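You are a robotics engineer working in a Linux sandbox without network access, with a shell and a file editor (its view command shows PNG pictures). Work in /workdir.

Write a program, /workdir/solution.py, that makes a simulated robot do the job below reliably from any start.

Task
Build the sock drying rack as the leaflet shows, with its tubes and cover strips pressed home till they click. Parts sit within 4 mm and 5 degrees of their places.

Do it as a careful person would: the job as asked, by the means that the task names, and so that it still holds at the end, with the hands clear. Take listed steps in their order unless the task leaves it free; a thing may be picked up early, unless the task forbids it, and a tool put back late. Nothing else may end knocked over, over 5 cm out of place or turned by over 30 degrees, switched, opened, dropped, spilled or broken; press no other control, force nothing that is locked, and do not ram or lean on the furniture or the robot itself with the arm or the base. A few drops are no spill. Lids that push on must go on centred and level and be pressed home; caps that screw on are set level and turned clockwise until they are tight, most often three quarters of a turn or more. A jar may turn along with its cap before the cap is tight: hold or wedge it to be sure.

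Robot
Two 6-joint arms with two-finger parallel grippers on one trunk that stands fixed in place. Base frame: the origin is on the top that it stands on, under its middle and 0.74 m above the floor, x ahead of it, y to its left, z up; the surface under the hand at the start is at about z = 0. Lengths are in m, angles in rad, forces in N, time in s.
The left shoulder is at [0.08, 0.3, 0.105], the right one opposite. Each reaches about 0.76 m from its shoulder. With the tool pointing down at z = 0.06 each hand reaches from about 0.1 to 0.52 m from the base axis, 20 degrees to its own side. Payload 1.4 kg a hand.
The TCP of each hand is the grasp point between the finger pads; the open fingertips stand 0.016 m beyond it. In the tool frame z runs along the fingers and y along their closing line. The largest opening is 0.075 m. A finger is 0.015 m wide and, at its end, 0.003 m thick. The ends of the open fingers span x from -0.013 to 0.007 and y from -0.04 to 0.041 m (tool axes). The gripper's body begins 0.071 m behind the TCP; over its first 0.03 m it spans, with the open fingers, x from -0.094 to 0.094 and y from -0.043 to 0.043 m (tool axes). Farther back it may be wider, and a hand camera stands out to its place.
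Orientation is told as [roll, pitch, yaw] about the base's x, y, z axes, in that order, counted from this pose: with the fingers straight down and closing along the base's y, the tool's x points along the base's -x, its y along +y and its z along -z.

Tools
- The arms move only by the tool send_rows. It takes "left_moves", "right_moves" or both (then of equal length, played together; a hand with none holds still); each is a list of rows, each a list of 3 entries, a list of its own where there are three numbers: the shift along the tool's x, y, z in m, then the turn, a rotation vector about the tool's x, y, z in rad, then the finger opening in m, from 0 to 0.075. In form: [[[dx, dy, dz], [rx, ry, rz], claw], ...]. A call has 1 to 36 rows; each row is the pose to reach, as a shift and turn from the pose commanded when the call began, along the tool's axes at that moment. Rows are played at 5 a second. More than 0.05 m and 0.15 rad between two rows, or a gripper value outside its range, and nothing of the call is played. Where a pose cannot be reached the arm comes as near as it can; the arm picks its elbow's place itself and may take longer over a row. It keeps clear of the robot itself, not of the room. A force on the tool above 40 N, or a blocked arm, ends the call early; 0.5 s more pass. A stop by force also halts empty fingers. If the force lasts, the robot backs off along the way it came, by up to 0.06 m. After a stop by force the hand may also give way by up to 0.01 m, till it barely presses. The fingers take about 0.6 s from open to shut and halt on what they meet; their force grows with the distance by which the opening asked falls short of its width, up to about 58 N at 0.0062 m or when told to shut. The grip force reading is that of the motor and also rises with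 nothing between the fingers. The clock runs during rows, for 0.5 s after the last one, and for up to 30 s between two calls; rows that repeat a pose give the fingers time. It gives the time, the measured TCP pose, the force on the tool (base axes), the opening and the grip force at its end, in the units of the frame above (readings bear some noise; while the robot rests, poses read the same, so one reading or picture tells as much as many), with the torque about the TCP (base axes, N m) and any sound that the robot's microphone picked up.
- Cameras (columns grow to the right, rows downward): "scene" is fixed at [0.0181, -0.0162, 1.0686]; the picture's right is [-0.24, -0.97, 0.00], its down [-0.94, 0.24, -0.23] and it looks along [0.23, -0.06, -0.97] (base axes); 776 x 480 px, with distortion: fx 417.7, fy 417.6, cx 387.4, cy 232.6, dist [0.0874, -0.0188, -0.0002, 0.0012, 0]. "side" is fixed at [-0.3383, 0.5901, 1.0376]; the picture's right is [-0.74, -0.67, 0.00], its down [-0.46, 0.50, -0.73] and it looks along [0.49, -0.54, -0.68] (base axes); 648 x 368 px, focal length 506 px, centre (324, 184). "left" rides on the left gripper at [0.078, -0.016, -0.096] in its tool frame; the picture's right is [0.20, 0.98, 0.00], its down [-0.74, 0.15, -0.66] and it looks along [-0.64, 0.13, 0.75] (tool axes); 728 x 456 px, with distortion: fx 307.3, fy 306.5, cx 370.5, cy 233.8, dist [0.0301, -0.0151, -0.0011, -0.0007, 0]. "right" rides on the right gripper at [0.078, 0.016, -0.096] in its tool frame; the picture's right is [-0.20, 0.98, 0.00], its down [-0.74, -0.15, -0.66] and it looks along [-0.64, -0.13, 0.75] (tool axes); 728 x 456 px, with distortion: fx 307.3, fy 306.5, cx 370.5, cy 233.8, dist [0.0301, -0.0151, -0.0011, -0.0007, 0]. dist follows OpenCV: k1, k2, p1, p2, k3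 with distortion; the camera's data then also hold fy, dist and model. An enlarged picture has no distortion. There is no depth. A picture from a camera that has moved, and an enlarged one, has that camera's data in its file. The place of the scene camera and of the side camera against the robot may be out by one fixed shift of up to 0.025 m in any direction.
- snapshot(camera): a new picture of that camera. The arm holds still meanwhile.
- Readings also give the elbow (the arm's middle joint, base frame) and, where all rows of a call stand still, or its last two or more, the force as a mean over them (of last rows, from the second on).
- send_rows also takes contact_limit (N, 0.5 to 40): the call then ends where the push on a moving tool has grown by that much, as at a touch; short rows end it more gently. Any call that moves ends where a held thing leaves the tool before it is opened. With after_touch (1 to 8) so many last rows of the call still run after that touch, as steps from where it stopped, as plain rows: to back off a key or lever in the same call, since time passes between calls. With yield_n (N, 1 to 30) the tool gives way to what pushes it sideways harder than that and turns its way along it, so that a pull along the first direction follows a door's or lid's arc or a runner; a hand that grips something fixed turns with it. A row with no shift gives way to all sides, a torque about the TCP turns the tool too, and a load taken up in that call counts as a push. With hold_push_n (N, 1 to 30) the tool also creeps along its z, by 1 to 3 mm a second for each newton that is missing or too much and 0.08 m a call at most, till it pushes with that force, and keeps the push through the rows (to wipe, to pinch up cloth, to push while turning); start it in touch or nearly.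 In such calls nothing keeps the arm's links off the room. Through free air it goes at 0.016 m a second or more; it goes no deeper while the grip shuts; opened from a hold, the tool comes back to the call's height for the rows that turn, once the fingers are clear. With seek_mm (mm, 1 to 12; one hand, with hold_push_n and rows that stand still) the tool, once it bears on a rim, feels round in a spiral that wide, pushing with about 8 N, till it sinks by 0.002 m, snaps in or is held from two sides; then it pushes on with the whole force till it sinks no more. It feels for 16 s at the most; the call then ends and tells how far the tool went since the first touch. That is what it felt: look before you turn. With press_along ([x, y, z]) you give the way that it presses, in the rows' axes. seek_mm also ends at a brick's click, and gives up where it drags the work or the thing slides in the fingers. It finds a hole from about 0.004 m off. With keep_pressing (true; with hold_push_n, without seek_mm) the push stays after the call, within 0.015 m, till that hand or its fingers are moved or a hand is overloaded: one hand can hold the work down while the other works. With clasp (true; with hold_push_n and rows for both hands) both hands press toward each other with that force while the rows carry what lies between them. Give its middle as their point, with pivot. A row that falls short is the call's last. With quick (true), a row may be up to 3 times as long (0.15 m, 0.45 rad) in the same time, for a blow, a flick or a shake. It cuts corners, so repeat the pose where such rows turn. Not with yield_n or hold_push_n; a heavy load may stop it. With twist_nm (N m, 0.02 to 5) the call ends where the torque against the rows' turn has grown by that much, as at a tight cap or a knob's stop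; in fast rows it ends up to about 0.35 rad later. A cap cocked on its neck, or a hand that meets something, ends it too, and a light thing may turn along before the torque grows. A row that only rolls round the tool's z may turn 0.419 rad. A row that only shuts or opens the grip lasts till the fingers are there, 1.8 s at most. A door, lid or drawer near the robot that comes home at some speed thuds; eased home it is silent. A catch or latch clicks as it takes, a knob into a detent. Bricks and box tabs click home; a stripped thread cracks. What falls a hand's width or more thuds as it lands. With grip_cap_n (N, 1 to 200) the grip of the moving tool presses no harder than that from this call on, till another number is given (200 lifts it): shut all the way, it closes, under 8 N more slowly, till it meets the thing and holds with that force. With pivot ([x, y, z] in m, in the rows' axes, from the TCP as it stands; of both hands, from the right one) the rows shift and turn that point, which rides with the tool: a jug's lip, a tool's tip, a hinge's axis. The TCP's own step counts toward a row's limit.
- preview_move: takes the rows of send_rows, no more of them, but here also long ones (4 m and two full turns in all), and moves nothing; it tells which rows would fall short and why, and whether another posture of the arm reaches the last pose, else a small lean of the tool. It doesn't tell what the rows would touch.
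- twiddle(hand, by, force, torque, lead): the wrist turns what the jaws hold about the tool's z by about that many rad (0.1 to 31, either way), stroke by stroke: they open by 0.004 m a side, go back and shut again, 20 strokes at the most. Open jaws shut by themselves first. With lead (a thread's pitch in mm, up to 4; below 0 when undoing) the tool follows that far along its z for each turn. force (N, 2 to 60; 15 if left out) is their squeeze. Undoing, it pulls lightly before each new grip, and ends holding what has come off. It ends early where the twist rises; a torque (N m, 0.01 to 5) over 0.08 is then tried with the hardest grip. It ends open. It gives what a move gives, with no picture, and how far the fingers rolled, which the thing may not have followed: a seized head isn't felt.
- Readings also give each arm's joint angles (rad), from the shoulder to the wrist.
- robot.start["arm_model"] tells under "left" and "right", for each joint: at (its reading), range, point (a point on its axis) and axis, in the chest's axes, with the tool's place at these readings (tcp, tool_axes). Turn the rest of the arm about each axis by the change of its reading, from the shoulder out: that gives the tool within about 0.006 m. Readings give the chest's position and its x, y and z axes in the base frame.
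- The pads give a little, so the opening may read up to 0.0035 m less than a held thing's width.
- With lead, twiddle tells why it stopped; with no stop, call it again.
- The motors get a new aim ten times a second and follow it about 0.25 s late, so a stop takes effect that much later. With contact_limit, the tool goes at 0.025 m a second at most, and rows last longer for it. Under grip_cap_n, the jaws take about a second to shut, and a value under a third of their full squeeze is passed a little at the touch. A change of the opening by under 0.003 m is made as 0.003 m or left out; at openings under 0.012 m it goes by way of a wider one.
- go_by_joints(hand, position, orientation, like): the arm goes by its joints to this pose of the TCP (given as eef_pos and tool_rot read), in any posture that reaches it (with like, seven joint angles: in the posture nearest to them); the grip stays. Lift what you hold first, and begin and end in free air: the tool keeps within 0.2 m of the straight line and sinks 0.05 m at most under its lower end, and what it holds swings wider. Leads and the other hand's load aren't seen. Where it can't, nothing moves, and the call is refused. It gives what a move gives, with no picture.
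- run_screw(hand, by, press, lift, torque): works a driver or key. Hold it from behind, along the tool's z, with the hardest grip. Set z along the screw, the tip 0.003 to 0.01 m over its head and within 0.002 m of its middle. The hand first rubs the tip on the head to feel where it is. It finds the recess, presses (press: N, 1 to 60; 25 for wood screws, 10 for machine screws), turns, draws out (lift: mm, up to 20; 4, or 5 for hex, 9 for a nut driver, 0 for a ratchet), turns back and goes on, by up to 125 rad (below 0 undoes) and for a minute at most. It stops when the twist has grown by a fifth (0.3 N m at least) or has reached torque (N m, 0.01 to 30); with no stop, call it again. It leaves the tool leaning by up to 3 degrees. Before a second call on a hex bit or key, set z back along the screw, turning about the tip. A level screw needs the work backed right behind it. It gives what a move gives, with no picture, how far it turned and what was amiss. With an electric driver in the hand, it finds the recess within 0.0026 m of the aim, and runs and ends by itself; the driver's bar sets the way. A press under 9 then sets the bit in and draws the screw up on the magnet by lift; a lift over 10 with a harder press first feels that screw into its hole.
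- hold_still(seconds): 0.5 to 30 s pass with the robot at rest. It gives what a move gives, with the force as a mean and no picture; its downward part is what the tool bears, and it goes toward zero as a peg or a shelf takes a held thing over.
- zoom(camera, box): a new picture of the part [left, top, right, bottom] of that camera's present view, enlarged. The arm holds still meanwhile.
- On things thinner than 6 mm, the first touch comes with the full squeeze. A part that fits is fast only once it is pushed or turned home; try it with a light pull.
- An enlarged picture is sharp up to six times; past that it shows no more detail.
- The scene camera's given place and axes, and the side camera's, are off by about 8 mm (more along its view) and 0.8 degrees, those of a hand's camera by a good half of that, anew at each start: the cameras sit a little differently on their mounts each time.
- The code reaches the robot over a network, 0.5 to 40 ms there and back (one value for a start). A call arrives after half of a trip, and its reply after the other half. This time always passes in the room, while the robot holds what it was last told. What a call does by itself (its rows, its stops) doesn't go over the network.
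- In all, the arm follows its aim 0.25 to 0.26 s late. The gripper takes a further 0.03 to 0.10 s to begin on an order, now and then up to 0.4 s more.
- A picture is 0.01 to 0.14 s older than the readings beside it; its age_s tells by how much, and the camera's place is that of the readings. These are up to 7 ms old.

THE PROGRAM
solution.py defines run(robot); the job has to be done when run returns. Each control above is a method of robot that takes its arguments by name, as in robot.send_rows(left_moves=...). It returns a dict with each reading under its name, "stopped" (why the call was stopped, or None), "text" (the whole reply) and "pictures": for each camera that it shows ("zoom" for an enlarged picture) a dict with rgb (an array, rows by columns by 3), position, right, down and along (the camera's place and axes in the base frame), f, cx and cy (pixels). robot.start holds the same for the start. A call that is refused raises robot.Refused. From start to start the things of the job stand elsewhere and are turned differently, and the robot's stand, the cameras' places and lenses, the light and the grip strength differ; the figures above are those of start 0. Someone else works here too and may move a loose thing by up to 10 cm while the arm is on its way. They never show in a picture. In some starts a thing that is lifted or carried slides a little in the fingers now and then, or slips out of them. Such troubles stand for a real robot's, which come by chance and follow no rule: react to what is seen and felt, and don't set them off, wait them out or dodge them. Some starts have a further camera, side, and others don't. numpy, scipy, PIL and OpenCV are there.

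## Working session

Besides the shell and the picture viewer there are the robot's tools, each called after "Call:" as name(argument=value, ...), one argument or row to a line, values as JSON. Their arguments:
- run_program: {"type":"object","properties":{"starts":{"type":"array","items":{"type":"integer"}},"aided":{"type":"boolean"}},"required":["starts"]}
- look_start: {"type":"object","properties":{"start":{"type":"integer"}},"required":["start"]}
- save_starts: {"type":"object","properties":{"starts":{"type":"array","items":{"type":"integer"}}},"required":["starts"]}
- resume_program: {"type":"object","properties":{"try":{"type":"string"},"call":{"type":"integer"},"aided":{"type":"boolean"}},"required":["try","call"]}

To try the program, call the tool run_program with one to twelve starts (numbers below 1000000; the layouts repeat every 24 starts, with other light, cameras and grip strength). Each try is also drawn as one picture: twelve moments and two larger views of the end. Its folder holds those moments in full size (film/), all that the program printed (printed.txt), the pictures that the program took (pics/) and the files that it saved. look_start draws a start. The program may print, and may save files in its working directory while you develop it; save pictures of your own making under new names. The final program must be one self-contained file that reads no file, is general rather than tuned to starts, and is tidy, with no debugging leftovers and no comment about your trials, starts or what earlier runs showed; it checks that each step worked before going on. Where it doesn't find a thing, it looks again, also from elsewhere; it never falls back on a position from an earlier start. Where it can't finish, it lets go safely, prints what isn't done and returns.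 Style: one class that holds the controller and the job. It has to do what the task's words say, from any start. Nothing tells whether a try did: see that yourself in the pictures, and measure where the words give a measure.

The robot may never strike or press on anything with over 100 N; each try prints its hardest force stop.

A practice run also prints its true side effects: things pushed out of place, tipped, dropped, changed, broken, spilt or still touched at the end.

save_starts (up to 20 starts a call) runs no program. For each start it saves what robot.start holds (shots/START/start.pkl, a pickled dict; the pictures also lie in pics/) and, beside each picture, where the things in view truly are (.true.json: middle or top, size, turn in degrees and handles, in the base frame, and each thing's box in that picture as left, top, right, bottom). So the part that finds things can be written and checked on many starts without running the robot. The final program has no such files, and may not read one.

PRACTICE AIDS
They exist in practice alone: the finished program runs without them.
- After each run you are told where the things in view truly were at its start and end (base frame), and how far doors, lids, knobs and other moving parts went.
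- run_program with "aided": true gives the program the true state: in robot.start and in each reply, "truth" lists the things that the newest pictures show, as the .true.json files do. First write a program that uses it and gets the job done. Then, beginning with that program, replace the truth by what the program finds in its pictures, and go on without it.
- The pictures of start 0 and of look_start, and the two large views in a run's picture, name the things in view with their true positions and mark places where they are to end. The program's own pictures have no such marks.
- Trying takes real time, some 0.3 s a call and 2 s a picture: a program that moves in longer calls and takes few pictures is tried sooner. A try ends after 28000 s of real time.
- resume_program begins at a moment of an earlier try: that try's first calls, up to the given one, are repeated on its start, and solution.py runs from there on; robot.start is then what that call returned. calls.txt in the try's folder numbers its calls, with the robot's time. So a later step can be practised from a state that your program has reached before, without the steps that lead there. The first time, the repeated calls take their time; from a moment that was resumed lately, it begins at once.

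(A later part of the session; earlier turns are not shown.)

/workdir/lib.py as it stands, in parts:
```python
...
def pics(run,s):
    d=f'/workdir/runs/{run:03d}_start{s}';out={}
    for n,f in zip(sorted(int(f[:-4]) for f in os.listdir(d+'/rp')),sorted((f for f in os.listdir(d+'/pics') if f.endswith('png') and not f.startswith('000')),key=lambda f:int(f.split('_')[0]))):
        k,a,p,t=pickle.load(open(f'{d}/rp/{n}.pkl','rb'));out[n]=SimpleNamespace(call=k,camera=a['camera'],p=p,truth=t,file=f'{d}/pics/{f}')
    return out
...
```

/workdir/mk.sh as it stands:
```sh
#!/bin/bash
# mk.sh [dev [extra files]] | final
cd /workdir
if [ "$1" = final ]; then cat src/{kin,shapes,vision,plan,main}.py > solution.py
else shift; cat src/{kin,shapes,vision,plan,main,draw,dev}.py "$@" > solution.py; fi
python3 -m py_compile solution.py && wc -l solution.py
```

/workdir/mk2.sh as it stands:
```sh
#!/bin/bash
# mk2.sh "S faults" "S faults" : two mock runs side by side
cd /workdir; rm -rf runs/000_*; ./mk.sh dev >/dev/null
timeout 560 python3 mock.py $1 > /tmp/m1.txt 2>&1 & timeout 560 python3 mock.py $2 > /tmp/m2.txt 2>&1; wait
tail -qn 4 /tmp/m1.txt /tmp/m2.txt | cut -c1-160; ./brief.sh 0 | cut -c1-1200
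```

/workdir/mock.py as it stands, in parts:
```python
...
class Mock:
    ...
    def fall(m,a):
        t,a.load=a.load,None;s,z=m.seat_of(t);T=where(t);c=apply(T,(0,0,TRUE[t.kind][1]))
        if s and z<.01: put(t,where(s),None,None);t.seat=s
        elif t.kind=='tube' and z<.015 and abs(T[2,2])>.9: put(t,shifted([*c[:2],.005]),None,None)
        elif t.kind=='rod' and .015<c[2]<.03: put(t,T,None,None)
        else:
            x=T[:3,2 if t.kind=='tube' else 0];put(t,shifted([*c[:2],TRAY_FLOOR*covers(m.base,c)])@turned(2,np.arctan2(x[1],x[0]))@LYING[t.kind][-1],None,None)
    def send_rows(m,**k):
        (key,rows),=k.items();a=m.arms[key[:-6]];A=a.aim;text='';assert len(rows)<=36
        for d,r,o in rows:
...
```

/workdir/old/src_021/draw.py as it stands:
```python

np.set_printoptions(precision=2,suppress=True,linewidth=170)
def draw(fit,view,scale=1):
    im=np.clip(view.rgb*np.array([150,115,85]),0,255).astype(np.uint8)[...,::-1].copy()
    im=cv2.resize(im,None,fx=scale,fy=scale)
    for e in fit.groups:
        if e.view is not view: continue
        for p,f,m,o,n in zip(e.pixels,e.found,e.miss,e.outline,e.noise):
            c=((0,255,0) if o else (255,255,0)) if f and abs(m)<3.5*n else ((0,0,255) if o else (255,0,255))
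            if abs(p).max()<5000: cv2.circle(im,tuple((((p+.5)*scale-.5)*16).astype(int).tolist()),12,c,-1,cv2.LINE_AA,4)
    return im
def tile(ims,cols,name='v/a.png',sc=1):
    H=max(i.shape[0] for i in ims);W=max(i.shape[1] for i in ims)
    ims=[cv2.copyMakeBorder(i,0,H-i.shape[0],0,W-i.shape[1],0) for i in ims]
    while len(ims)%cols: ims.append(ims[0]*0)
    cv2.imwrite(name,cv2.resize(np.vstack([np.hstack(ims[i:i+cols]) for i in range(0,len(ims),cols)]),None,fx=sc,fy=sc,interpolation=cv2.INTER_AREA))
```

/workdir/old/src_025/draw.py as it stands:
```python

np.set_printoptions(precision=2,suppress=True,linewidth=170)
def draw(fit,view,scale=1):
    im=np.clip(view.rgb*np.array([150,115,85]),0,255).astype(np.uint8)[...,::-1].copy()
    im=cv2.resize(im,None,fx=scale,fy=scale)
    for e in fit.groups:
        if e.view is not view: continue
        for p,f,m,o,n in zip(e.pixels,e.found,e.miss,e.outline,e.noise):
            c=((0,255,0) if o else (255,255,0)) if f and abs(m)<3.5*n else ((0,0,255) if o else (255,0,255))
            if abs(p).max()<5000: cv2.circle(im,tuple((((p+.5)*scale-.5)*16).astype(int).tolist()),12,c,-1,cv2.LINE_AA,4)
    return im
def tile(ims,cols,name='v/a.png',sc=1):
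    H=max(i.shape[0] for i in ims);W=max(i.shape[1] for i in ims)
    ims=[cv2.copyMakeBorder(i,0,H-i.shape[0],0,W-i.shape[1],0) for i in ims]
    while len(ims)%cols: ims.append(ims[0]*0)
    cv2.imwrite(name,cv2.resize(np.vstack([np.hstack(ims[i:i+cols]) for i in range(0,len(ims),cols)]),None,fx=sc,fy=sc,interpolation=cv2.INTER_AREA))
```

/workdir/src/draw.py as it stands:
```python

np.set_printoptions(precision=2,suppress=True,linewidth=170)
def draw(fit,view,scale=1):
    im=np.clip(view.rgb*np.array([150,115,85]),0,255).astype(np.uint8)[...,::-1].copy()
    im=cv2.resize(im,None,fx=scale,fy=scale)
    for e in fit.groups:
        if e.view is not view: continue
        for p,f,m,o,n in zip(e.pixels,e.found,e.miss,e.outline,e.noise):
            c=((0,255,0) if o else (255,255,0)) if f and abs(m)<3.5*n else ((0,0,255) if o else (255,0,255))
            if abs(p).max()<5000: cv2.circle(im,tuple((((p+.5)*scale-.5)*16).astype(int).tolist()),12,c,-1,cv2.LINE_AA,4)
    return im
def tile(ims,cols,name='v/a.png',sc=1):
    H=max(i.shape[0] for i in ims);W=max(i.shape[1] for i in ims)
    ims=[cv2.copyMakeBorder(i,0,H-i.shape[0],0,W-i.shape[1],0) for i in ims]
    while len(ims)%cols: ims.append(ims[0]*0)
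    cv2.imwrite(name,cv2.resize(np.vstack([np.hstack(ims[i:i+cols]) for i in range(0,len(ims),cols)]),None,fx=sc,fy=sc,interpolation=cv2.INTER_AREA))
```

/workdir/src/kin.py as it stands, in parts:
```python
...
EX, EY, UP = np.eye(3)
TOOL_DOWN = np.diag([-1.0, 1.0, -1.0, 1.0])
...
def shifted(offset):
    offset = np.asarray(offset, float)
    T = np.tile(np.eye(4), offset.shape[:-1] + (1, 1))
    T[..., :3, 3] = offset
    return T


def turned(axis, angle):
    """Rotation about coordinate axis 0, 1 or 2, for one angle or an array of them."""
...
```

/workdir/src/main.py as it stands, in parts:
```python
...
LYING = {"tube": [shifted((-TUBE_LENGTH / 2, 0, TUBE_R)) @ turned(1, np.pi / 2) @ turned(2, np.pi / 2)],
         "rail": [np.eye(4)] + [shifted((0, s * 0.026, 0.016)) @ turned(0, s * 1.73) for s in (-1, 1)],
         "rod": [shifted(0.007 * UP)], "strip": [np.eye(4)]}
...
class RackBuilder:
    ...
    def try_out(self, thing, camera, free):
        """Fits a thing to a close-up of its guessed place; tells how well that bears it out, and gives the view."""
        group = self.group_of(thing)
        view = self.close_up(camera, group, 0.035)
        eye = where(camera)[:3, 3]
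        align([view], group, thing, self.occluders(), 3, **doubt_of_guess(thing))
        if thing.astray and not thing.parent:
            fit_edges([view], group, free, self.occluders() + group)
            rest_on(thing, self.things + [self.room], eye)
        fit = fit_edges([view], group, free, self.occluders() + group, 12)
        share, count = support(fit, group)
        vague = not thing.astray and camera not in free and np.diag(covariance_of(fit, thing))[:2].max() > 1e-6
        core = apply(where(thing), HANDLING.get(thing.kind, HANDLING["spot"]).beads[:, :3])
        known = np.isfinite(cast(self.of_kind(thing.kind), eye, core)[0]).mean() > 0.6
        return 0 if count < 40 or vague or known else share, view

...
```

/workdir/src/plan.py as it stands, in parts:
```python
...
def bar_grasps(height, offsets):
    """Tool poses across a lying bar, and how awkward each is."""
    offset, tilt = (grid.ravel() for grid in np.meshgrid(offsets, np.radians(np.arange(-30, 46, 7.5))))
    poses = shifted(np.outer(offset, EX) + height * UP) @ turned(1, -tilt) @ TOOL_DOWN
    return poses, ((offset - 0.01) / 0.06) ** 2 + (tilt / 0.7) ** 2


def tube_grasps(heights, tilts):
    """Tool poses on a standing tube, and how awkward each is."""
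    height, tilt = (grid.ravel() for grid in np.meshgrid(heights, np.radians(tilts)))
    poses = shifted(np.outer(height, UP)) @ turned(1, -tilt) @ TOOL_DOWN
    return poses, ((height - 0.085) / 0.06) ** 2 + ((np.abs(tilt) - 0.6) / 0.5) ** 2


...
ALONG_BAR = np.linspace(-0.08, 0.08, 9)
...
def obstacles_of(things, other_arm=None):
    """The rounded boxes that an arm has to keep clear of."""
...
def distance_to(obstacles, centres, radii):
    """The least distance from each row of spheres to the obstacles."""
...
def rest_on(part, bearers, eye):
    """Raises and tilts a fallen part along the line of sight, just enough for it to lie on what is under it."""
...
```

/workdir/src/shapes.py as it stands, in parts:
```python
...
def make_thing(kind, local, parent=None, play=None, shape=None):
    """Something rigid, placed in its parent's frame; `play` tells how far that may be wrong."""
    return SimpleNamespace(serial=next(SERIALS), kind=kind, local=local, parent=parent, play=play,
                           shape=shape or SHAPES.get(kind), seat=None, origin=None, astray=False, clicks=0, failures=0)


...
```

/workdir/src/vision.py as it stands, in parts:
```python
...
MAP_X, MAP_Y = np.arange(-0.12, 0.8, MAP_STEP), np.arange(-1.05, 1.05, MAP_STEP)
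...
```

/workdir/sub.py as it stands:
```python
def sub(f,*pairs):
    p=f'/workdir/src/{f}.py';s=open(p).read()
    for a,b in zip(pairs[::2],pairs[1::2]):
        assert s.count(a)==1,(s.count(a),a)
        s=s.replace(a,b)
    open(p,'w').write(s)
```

```bash
cd /workdir; PYTHONPATH=. python3 - <<'E'
from sub import sub
s=open('mock.py').read()
s=s.replace("@LYING[t.kind][-1],None,None)\n","@LYING[t.kind][-1],None,None)\n            rest_on(t,[w for w in m.W if w is not t]+[make_thing('room',np.eye(4))],c+5*UP)\n")
open('mock.py','w').write(s)
sub('main','''        return 0 if count < 40 or vague or known else share, view''','''        in_body = thing.astray and distance_to(obstacles_of([self.body]), core[None], 0)[0] < 0.001
        return 0 if count < 40 or vague or known or in_body else share, view''')
E
./mk2.sh "3 drop:2 drop:7 drop:10" "8 drop:1 move:5 drop:16" | cut -c1-900;for s in 3 8; do grep "locate \|try tube 0.[6-9]\|try tube 1" runs/000_start$s/log.txt | tail -n +8| cut -c1-150; done
```

```text
the tube is no longer where it was
Not done: tube, tube, tube, rail, rail, rod, rod, rod, rod, rod, rod, strip, strip
real 52 cpu 51 {'send_rows': (114, 1), 'snapshotscene': (14, 0), 'zoomscene': (99, 5), 'snapshotleft': (12, 1), 'snapshotright': (11, 1), 'zoomleft': (4, 0), 'h
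mock 3 seated 1 clicks 1
the fingers missed the tube
Not done: tube, tube, tube, tube, rail, rail, rod, rod, rod, rod, rod, rod, strip, strip
real 97 cpu 96 {'send_rows': (118, 1), 'snapshotscene': (17, 1), 'zoomscene': (88, 4), 'snapshotleft': (5, 1), 'snapshotright': (13, 1), 'hold_still': (1, 0)}
mock 8 seated 0 clicks 0
000_start3 51:r-tube*. 98:r-tube <110 the tube has slipped out of the fingers > <111 LOSE tube [ 409.7 -391.5  304.2]> 190:l-tube <194 the tube is no longer where it was > 201:l-tube <205 the tube is no longer where it was > 210:l-tube <214 the tube is no longer where it was > 219:l-tube <223 the tube is no longer where it was > 228:l-tube <232 the tube is no longer where it was > 237:l-tube <242 the tube is no longer where it was > 248:l-tube <252 the tube is no longer where it was >
000_start8 54:r-tube <66 the tube has slipped out of the fingers > <67 LOSE tube [399.6  17.4 150.6]> 81:r-tube <88 LOSE tube [ 498.9 -292.6   40.5]> <88 the fingers missed the tube > 104:r-tube <112 LOSE tube [ 498.9 -292.7   40.5]> <112 the fingers missed the tube > 128:r-tube <137 LOSE tube [ 498.8 -292.7   40.5]> <137 the fingers missed the tube > 153:r-tube <163 LOSE tube [ 498.8 -292.7   40.5]> <163 the fingers missed the tube > 179:r-tube <188 LOSE tube [ 498.8 -292.7   40.5]> <188 the fingers missed the tube > 204:r-tube <213 LOSE tube [ 498.8 -292.7   40.5]> <213 the fingers missed the tube > 229:r-tube <238 LOSE tube [ 498.8 -292.7   40.5]> <238 the fingers missed the tube >
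[127 224s] locate tube False tube true [ 487. -368.   85.] tilt 0 est-true [-77.3 -23.5 219.2]
[159 232s] locate tube False tube true [ 487. -368.   85.] tilt 0 est-true [-77.3 -23.5 219.2]
[172 239s]   try tube 0.91 [ 31.3 529.1  79.9]
[173 239s]   try tube 0.88 [ 36.  617.3  79.9]
[175 239s]   try tube 0.91 [ 28.6 479.6  79.9]
[176 239s]   try tube 0.95 [ 38.3 659.6  79.8]
[190 239s] locate tube True tube true [301. -43.  86.] tilt 0 est-true [-262.7  702.6   -6.2]
[79 164s]   try tube 1.0 [ 500.3 -293.6   37.2]
[81 164s] locate tube True tube true [ 500. -292.   41.] tilt 90 est-true [ 0.3 -1.6 -3.8]
[100 189s]   try tube 1.0 [ 499.  -292.8   40.1]
[102 189s]   try tube 1.0 [ 495.8 -290.8   46.7]
[104 189s] locate tube True tube true [ 500. -292.   41.] tilt 90 est-true [-1.  -0.8 -0.9]
[124 215s]   try tube 1.0 [ 498.9 -292.7   40.4]
[126 215s]   try tube 1.0 [ 495.8 -290.8   46.7]
[128 215s] locate tube True tube true [ 500. -292.   41.] tilt 90 est-true [-1.1 -0.7 -0.6]
[149 241s]   try tube 1.0 [ 498.9 -292.7   40.4]
[151 241s]   try tube 1.0 [ 495.8 -290.8   46.7]
[153 241s] locate tube True tube true [ 500. -292.   41.] tilt 90 est-true [-1.1 -0.7 -0.6]
[175 269s]   try tube 1.0 [ 498.9 -292.7   40.3]
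[177 269s]   try tube 1.0 [ 495.8 -290.8   46.7]
[179 269s] locate tube True tube true [ 500. -292.   41.] tilt 90 est-true [-1.1 -0.7 -0.7]
[200 295s]   try tube 1.0 [ 498.9 -292.7   40.4]
[202 295s]   try tube 1.0 [ 495.8 -290.8   46.7]
[204 295s] locate tube True tube true [ 500. -292.   41.] tilt 90 est-true [-1.1 -0.7 -0.6]
[225 322s]   try tube 1.0 [ 498.9 -292.7   40.4]
[227 322s]   try tube 1.0 [ 495.8 -290.8   46.7]
[229 322s] locate tube True tube true [ 500. -292.   41.] tilt 90 est-true [-1.1 -0.7 -0.6]
```

```bash
cd /workdir; grep "try tube" runs/000_start3/log.txt | head -14 | cut -c1-80; python3 - <<'E'
from lib import *
P=pics(0,3);n=max(k for k,x in P.items() if k<120 and x.call=='snapshot' and x.camera=='scene');print([(t['centre'],t['tilt']) for t in P[n].truth if 'tube' in t['name']])
E
sed -n 74,98p mock.py | cut -c1-260
```

```text
[117 224s]   try tube 0.16 [152.5 -73.9  86. ]
[118 224s]   try tube 0.11 [ 198.  -298.8   85.9]
[119 224s]   try tube 0.0 [ 347.4 -261.6   86. ]
[120 224s]   try tube 0.02 [ 483.  -486.6   85. ]
[121 224s]   try tube 0.01 [ 475.8 -484.   111.1]
[122 224s]   try tube 0.03 [ 464.3 -547.2  112.6]
[123 224s]   try tube 0 [290.  -51.3 108.7]
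[124 224s]   try tube 0.06 [ 499.7 -563.7   39.1]
[125 224s]   try tube 0.08 [ 512.2 -501.1   39.6]
[126 224s]   try tube 0.16 [358.6  10.2   8.6]
[127 224s]   try tube 0.29 [283.6 -56.3 197.3]
[131 232s]   try tube 0.16 [152.5 -73.9  86. ]
[132 232s]   try tube 0.17 [ 198.1 -298.7   85.9]
[133 232s]   try tube 0.0 [ 347.4 -261.6   86. ]
            q0,q1=a.q,np.clip(a.q,cmd-.7*FRICTION,cmd+.7*FRICTION);floor=min(m.height(a)-1e-4,-3e-4)
            f=0
            for g in np.linspace(0,1,21)[1:] if m.height(a)<.02 else [1]:
                m.pose(a,q0+g*(q1-q0))
                if m.height(a)<floor: break
                f=g
            m.pose(a,q0+f*(q1-q0))
            t=a.load or m.under(a)[0]
            if f<1 and t and t.kind==('tube' if a.load else t.kind) and not t.clicks and np.abs(cmd-a.q).max()>.07 and m.seat_of(t)[0]: t.clicks=1;text='heard: snap'
            if a.load and o>a.gap: m.fall(a)
            if not a.load:
                for t in m.W:
                    if t.kind in m.seats and o<HANDLING[t.kind].width<a.gap and distance_to(obstacles_of([t]),apply(where(a.tool),[[(0,0,.008)]]),0)[0]<.006:
                        a.load=t;t.seat=None;t.clicks=0;put(t,where(t),a.tool,None);t.local[1,3]-=apply(t.local,(0,0,TRUE[t.kind][1]))[1];a.gap=HANDLING[t.kind].width-.001;m.picks+=1;m.due=m.t+m.rng.uniform(2.5,5);break
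                else: a.gap=o
            if a.load and m.due and m.t>m.due:
                m.due=None;t=a.load
                if f'slide:{m.picks}' in m.faults: t.local=t.local@shifted(-.017*(UP if t.kind=='tube' else EX))
                if f'drop:{m.picks}' in m.faults: m.fall(a);a.gap=0
                if f'move:{m.picks}' in m.faults: m.base.local=shifted((.03,.02,0))@m.base.local@turned(2,.1);[put(x,where(x.seat),None,None) for x in m.W if x.seat]
        m.pose(a,a.q);m.t+=.5;return m.reply(text)
if __name__=='__main__':
    s=int(sys.argv[1]);m=Mock(s,sys.argv[2:]);code=open('solution.py').read();d=f'runs/000_start{s}';os.system(f'rm -rf {d}');os.makedirs(d);os.chdir(d)
    G={};exec(compile(code,'/workdir/solution.py','exec'),G);G['leaflet_pose']=lambda *a:m.W[-1].local;G['run'](m);print('mock',s,'seated',sum(bool(t.seat) for t in m.W),'clicks',sum(t.clicks for t in m.W))Traceback (most recent call last):
  File "<stdin>", line 2, in <module>
  File "/workdir/lib.py", line 26, in pics
    for n,f in zip(sorted(int(f[:-4]) for f in os.listdir(d+'/rp')),sorted((f for f in os.listdir(d+'/pics') if f.endswith('png') and not f.startswith('000')),key=lambda f:int(f.split('_')[0]))):
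                                                                                       ~~~~~~~~~~^^^^^^^^^^^
FileNotFoundError: [Errno 2] No such file or directory: '/workdir/runs/000_start3/pics'
```

```bash
cd /workdir; PYTHONPATH=. python3 - <<'E'
from sub import sub
sub('vision','''(cv2.blur(score, (5, 5)) - 0.5 * cv2.blur(score, (15, 15)))''','''(cv2.blur(score, (5, 5)) - cv2.blur(score, (31, 31)))''','''< 0.5:
            break
        yield MAP_X[i], MAP_Y[j]
''','''< 0.45:
            break
        yield MAP_X[i], MAP_Y[j]
''')
E
python3 t32.py; grep -A8 "^\[81 " runs/000_start8/log.txt | cut -c1-170 | grep -v fit | head -12; grep "^\[8[5-8] " runs/000_start8/log.txt | cut -c1-200;  ./mk2.sh "5" "8 move:5 drop:14" | cut -c1-600
```

```text
98 153 25 posts 0 [(array([370.,  29.,  24.]), 11, array([ 10., -14., -16.]))]
200 231 16 posts 0 [(array([ 389., -178.,   44.]), 9, array([ 16.,  -5., -36.]))]
204 103 17 posts 0 [(array([ 411., -484.,   80.]), 0, array([-11.,   4.,  -0.]))]
204 413 24 posts 0 [(array([ 337., -253.,   86.]), 0, array([-7., -2., -6.])), (array([ 388., -545.,    8.]), 14, array([  4., -10.,  -0.]))]
210 158 16 posts 0 [(array([ 461., -332.,    8.]), 7, array([-14., -38.,  -0.]))]
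[81 164s]   ALIGN tube tube [   6.     0.     0.     0.  -125.7    0. ]
[81 164s]       tube [-1.  -0.   0.4 75.1  3.7  0. ]
[81 164s]       tube [  1.7  -0.    2.3  70.3 -30.   -0. ]
[81 164s]   try tube 0.4 [ 495.1 -279.4   35.8]
[81 164s] locate tube True tube true [ 500. -292.   41.] tilt 90 est-true [ 0.3 -1.6 -3.8]
[81 164s] ==== PICK right tube [ 500.3 -293.6   37.2] grasp [ -8.5   0.  130. ] -60.0
[81 164s] turn [180.   0. 108.] q [-12.  24. 200.  36. -33.   5.] guard [182.4]
[84 176s] settle [ 0.  0.  0. -0. -0.  0.]
[86 176s]       link [ 0.1  0.  -0.2  0.7  0.3  0.4] tube [ 1.1  3.4 -1.4  2.1 -0.7 -0. ]
[86 176s]     tube true [ 500. -292.   41.] tilt 90 est-true [-1.1 -0.6 -0.5]
[86 176s] misplaced pick tube [-1.4  1.1  3.4 -1.4  1.   3.3]
[87 178s] glide [ 1.1  0.  -1.6 -3.1  0.8 -4.2] F 0 gap 0.046 trail [-0.2 -0.5  1.9]
[86 176s]   fit 41 right: holder 1.00/77 rail 1.00/45 tube 1.00/391 | scene: holder 1.00/55 rail 1.00/76 tube 1.00/346
[86 176s]       link [ 0.1  0.  -0.2  0.7  0.3  0.4] tube [ 1.1  3.4 -1.4  2.1 -0.7 -0. ]
[86 176s]     tube true [ 500. -292.   41.] tilt 90 est-true [-1.1 -0.6 -0.5]
[86 176s] misplaced pick tube [-1.4  1.1  3.4 -1.4  1.   3.3]
[87 178s] glide [ 1.1  0.  -1.6 -3.1  0.8 -4.2] F 0 gap 0.046 trail [-0.2 -0.5  1.9]
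[88 179s] !! LOSE tube [ 498.9 -292.6   40.5]
[88 179s] !! TROUBLE RuntimeError: the fingers missed the tube IN ['assemble', 'advance', 'pick']
real 129 cpu 128 {'send_rows': (393, 7), 'snapshotscene': (19, 1), 'zoomscene': (94, 8), 'snapshotleft': (5, 1), 'snapshotright': (73, 8), 'zoomleft': (52, 6)}
mock 5 seated 14 clicks 6
the rail or its seat is not where it should be
the strip has slipped out of the fingers
real 136 cpu 135 {'send_rows': (403, 7), 'snapshotscene': (23, 1), 'zoomscene': (104, 9), 'snapshotleft': (57, 6), 'snapshotright': (22, 3), 'zoomleft': (13, 2)
mock 8 seated 14 clicks 6
000_start5 49:r-tube*. 88:r-tube*. 129:r-tube*. 168:r-tube*. 209:r-rail. 250:r-rail. 290:r-rod. 329:r-rod. 368:r-rod. 407:r-rod. 446:r-rod. 485:r-rod. 526:r-strip. P* 582:r-strip. P*
000_start8 54:r-tube*. 93:r-tube*. 131:l-tube*. 167:r-tube*. 201:r-rail <218 the rail or its seat is not where it should be > <225 LOSE base [318.  121.4  17. ]>. 255:l-rail. 297:l-rod. 336:l-rod. 375:l-rod. 414:l-rod. 453:l-rod. 492:l-rod. 531:l-strip. P* 585:l-strip <597 the strip has slipped out of the fingers > <598 LOSE strip [334.9 255.3 237.4]> 609:l-strip. P*
```

```bash
cd /workdir; PYTHONPATH=. python3 - <<'E'
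from sub import sub
sub('plan','''def tube_grasps(heights, tilts):
    """Tool poses on a standing tube, and how awkward each is."""
    height, tilt = (grid.ravel() for grid in np.meshgrid(heights, np.radians(tilts)))
    poses = shifted(np.outer(height, UP)) @ turned(1, -tilt) @ TOOL_DOWN
''','''def tube_grasps(heights, tilts, short=0.0):
    """Tool poses on a standing tube, with the TCP so much short of its axis, and how awkward each is."""
    height, tilt = (grid.ravel() for grid in np.meshgrid(heights, np.radians(tilts)))
    poses = shifted(np.outer(height, UP) - np.outer(short * np.sign(tilt), EX)) @ turned(1, -tilt) @ TOOL_DOWN
''',
'''def with_makeshifts(usual, move, makeshifts):
    """Adds grasps, moved on the part, that are meant for a part which has fallen."""
''','''def with_makeshifts(usual, makeshifts, move=np.eye(4)):
    """Adds grasps, moved on the part, that are meant for a part which has fallen."""
''',
'''np.arange(15, 70, 9)), shifted(-0.0085 * EX),
                              tube_grasps((0.09, 0.13), (-75, -60, -47, 60, 70, 80, 90)))''','''np.arange(15, 70, 9)),
                              tube_grasps((0.09, 0.115, 0.14), (-90, -75, -60, -47, 60, 70, 80, 90), 0.0085))''',
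'''bar_grasps(0.033, ALONG_BAR), shifted(0.028 * UP) @ turned(0, np.pi / 2),
                              bar_grasps(0.007, (-0.034, 0, 0.034)))''','''bar_grasps(0.033, ALONG_BAR), bar_grasps(0.007, (-0.034, 0, 0.034)),
                              shifted(0.028 * UP) @ turned(0, np.pi / 2))''',
'''0.03, 0.06, 0.085)), shifted(0.0035 * UP),
                             bar_grasps(0.006, (-0.07, 0, 0.07)))''','''0.03, 0.06, 0.085)),
                             bar_grasps(0.0095, (-0.085, -0.04, 0, 0.04, 0.085)))''')
E
./mk2.sh "3 drop:7 drop:10" "8 drop:1" | cut -c1-700
```

```text
the rod has slipped out of the fingers
the rod has slipped out of the fingers
real 139 cpu 138 {'send_rows': (433, 6), 'snapshotscene': (25, 1), 'zoomscene': (194, 12), 'snapshotleft': (22, 2), 'snapshotright': (60, 6), 'zoomleft': (55, 6
mock 3 seated 14 clicks 6
the tube has slipped out of the fingers
real 111 cpu 110 {'send_rows': (406, 6), 'snapshotscene': (21, 1), 'zoomscene': (103, 7), 'snapshotleft': (51, 5), 'snapshotright': (26, 2), 'hold_still': (1, 0
mock 8 seated 14 clicks 6
000_start3 51:r-tube*. 98:r-tube*. 137:r-tube*. 180:r-tube*. 220:r-rail. 258:r-rail. 296:l-rod <308 the rod has slipped out of the fingers > <309 LOSE rod [ 332.4 -144.9  228.4]> 411:r-rod. 454:r-rod. 497:r-rod <510 the rod has slipped out of the fingers > <511 LOSE rod [ 303.5 -151.2  232. ]> 541:r-rod. 584:l-rod. 623:l-rod. 662:l-rod nw. 694:r-strip. P* 747:r-strip. P*
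000_start8 54:r-tube <66 the tube has slipped out of the fingers > <67 LOSE tube [462.9 -40.8 254.8]> 81:r-tube*. 118:r-tube*. 161:l-tube*. 198:r-tube*. 232:r-rail. 271:l-rail. 312:l-rod. 351:l-rod. 392:l-rod. 433:l-rod. 472:l-rod. 513:l-rod. 552:r-strip. P* 604:l-strip. P*
```

```bash
cd /workdir; ./mk.sh dev; rm -rf old/src_026; cp -r src old/src_026
```

```text
1978 solution.py
```

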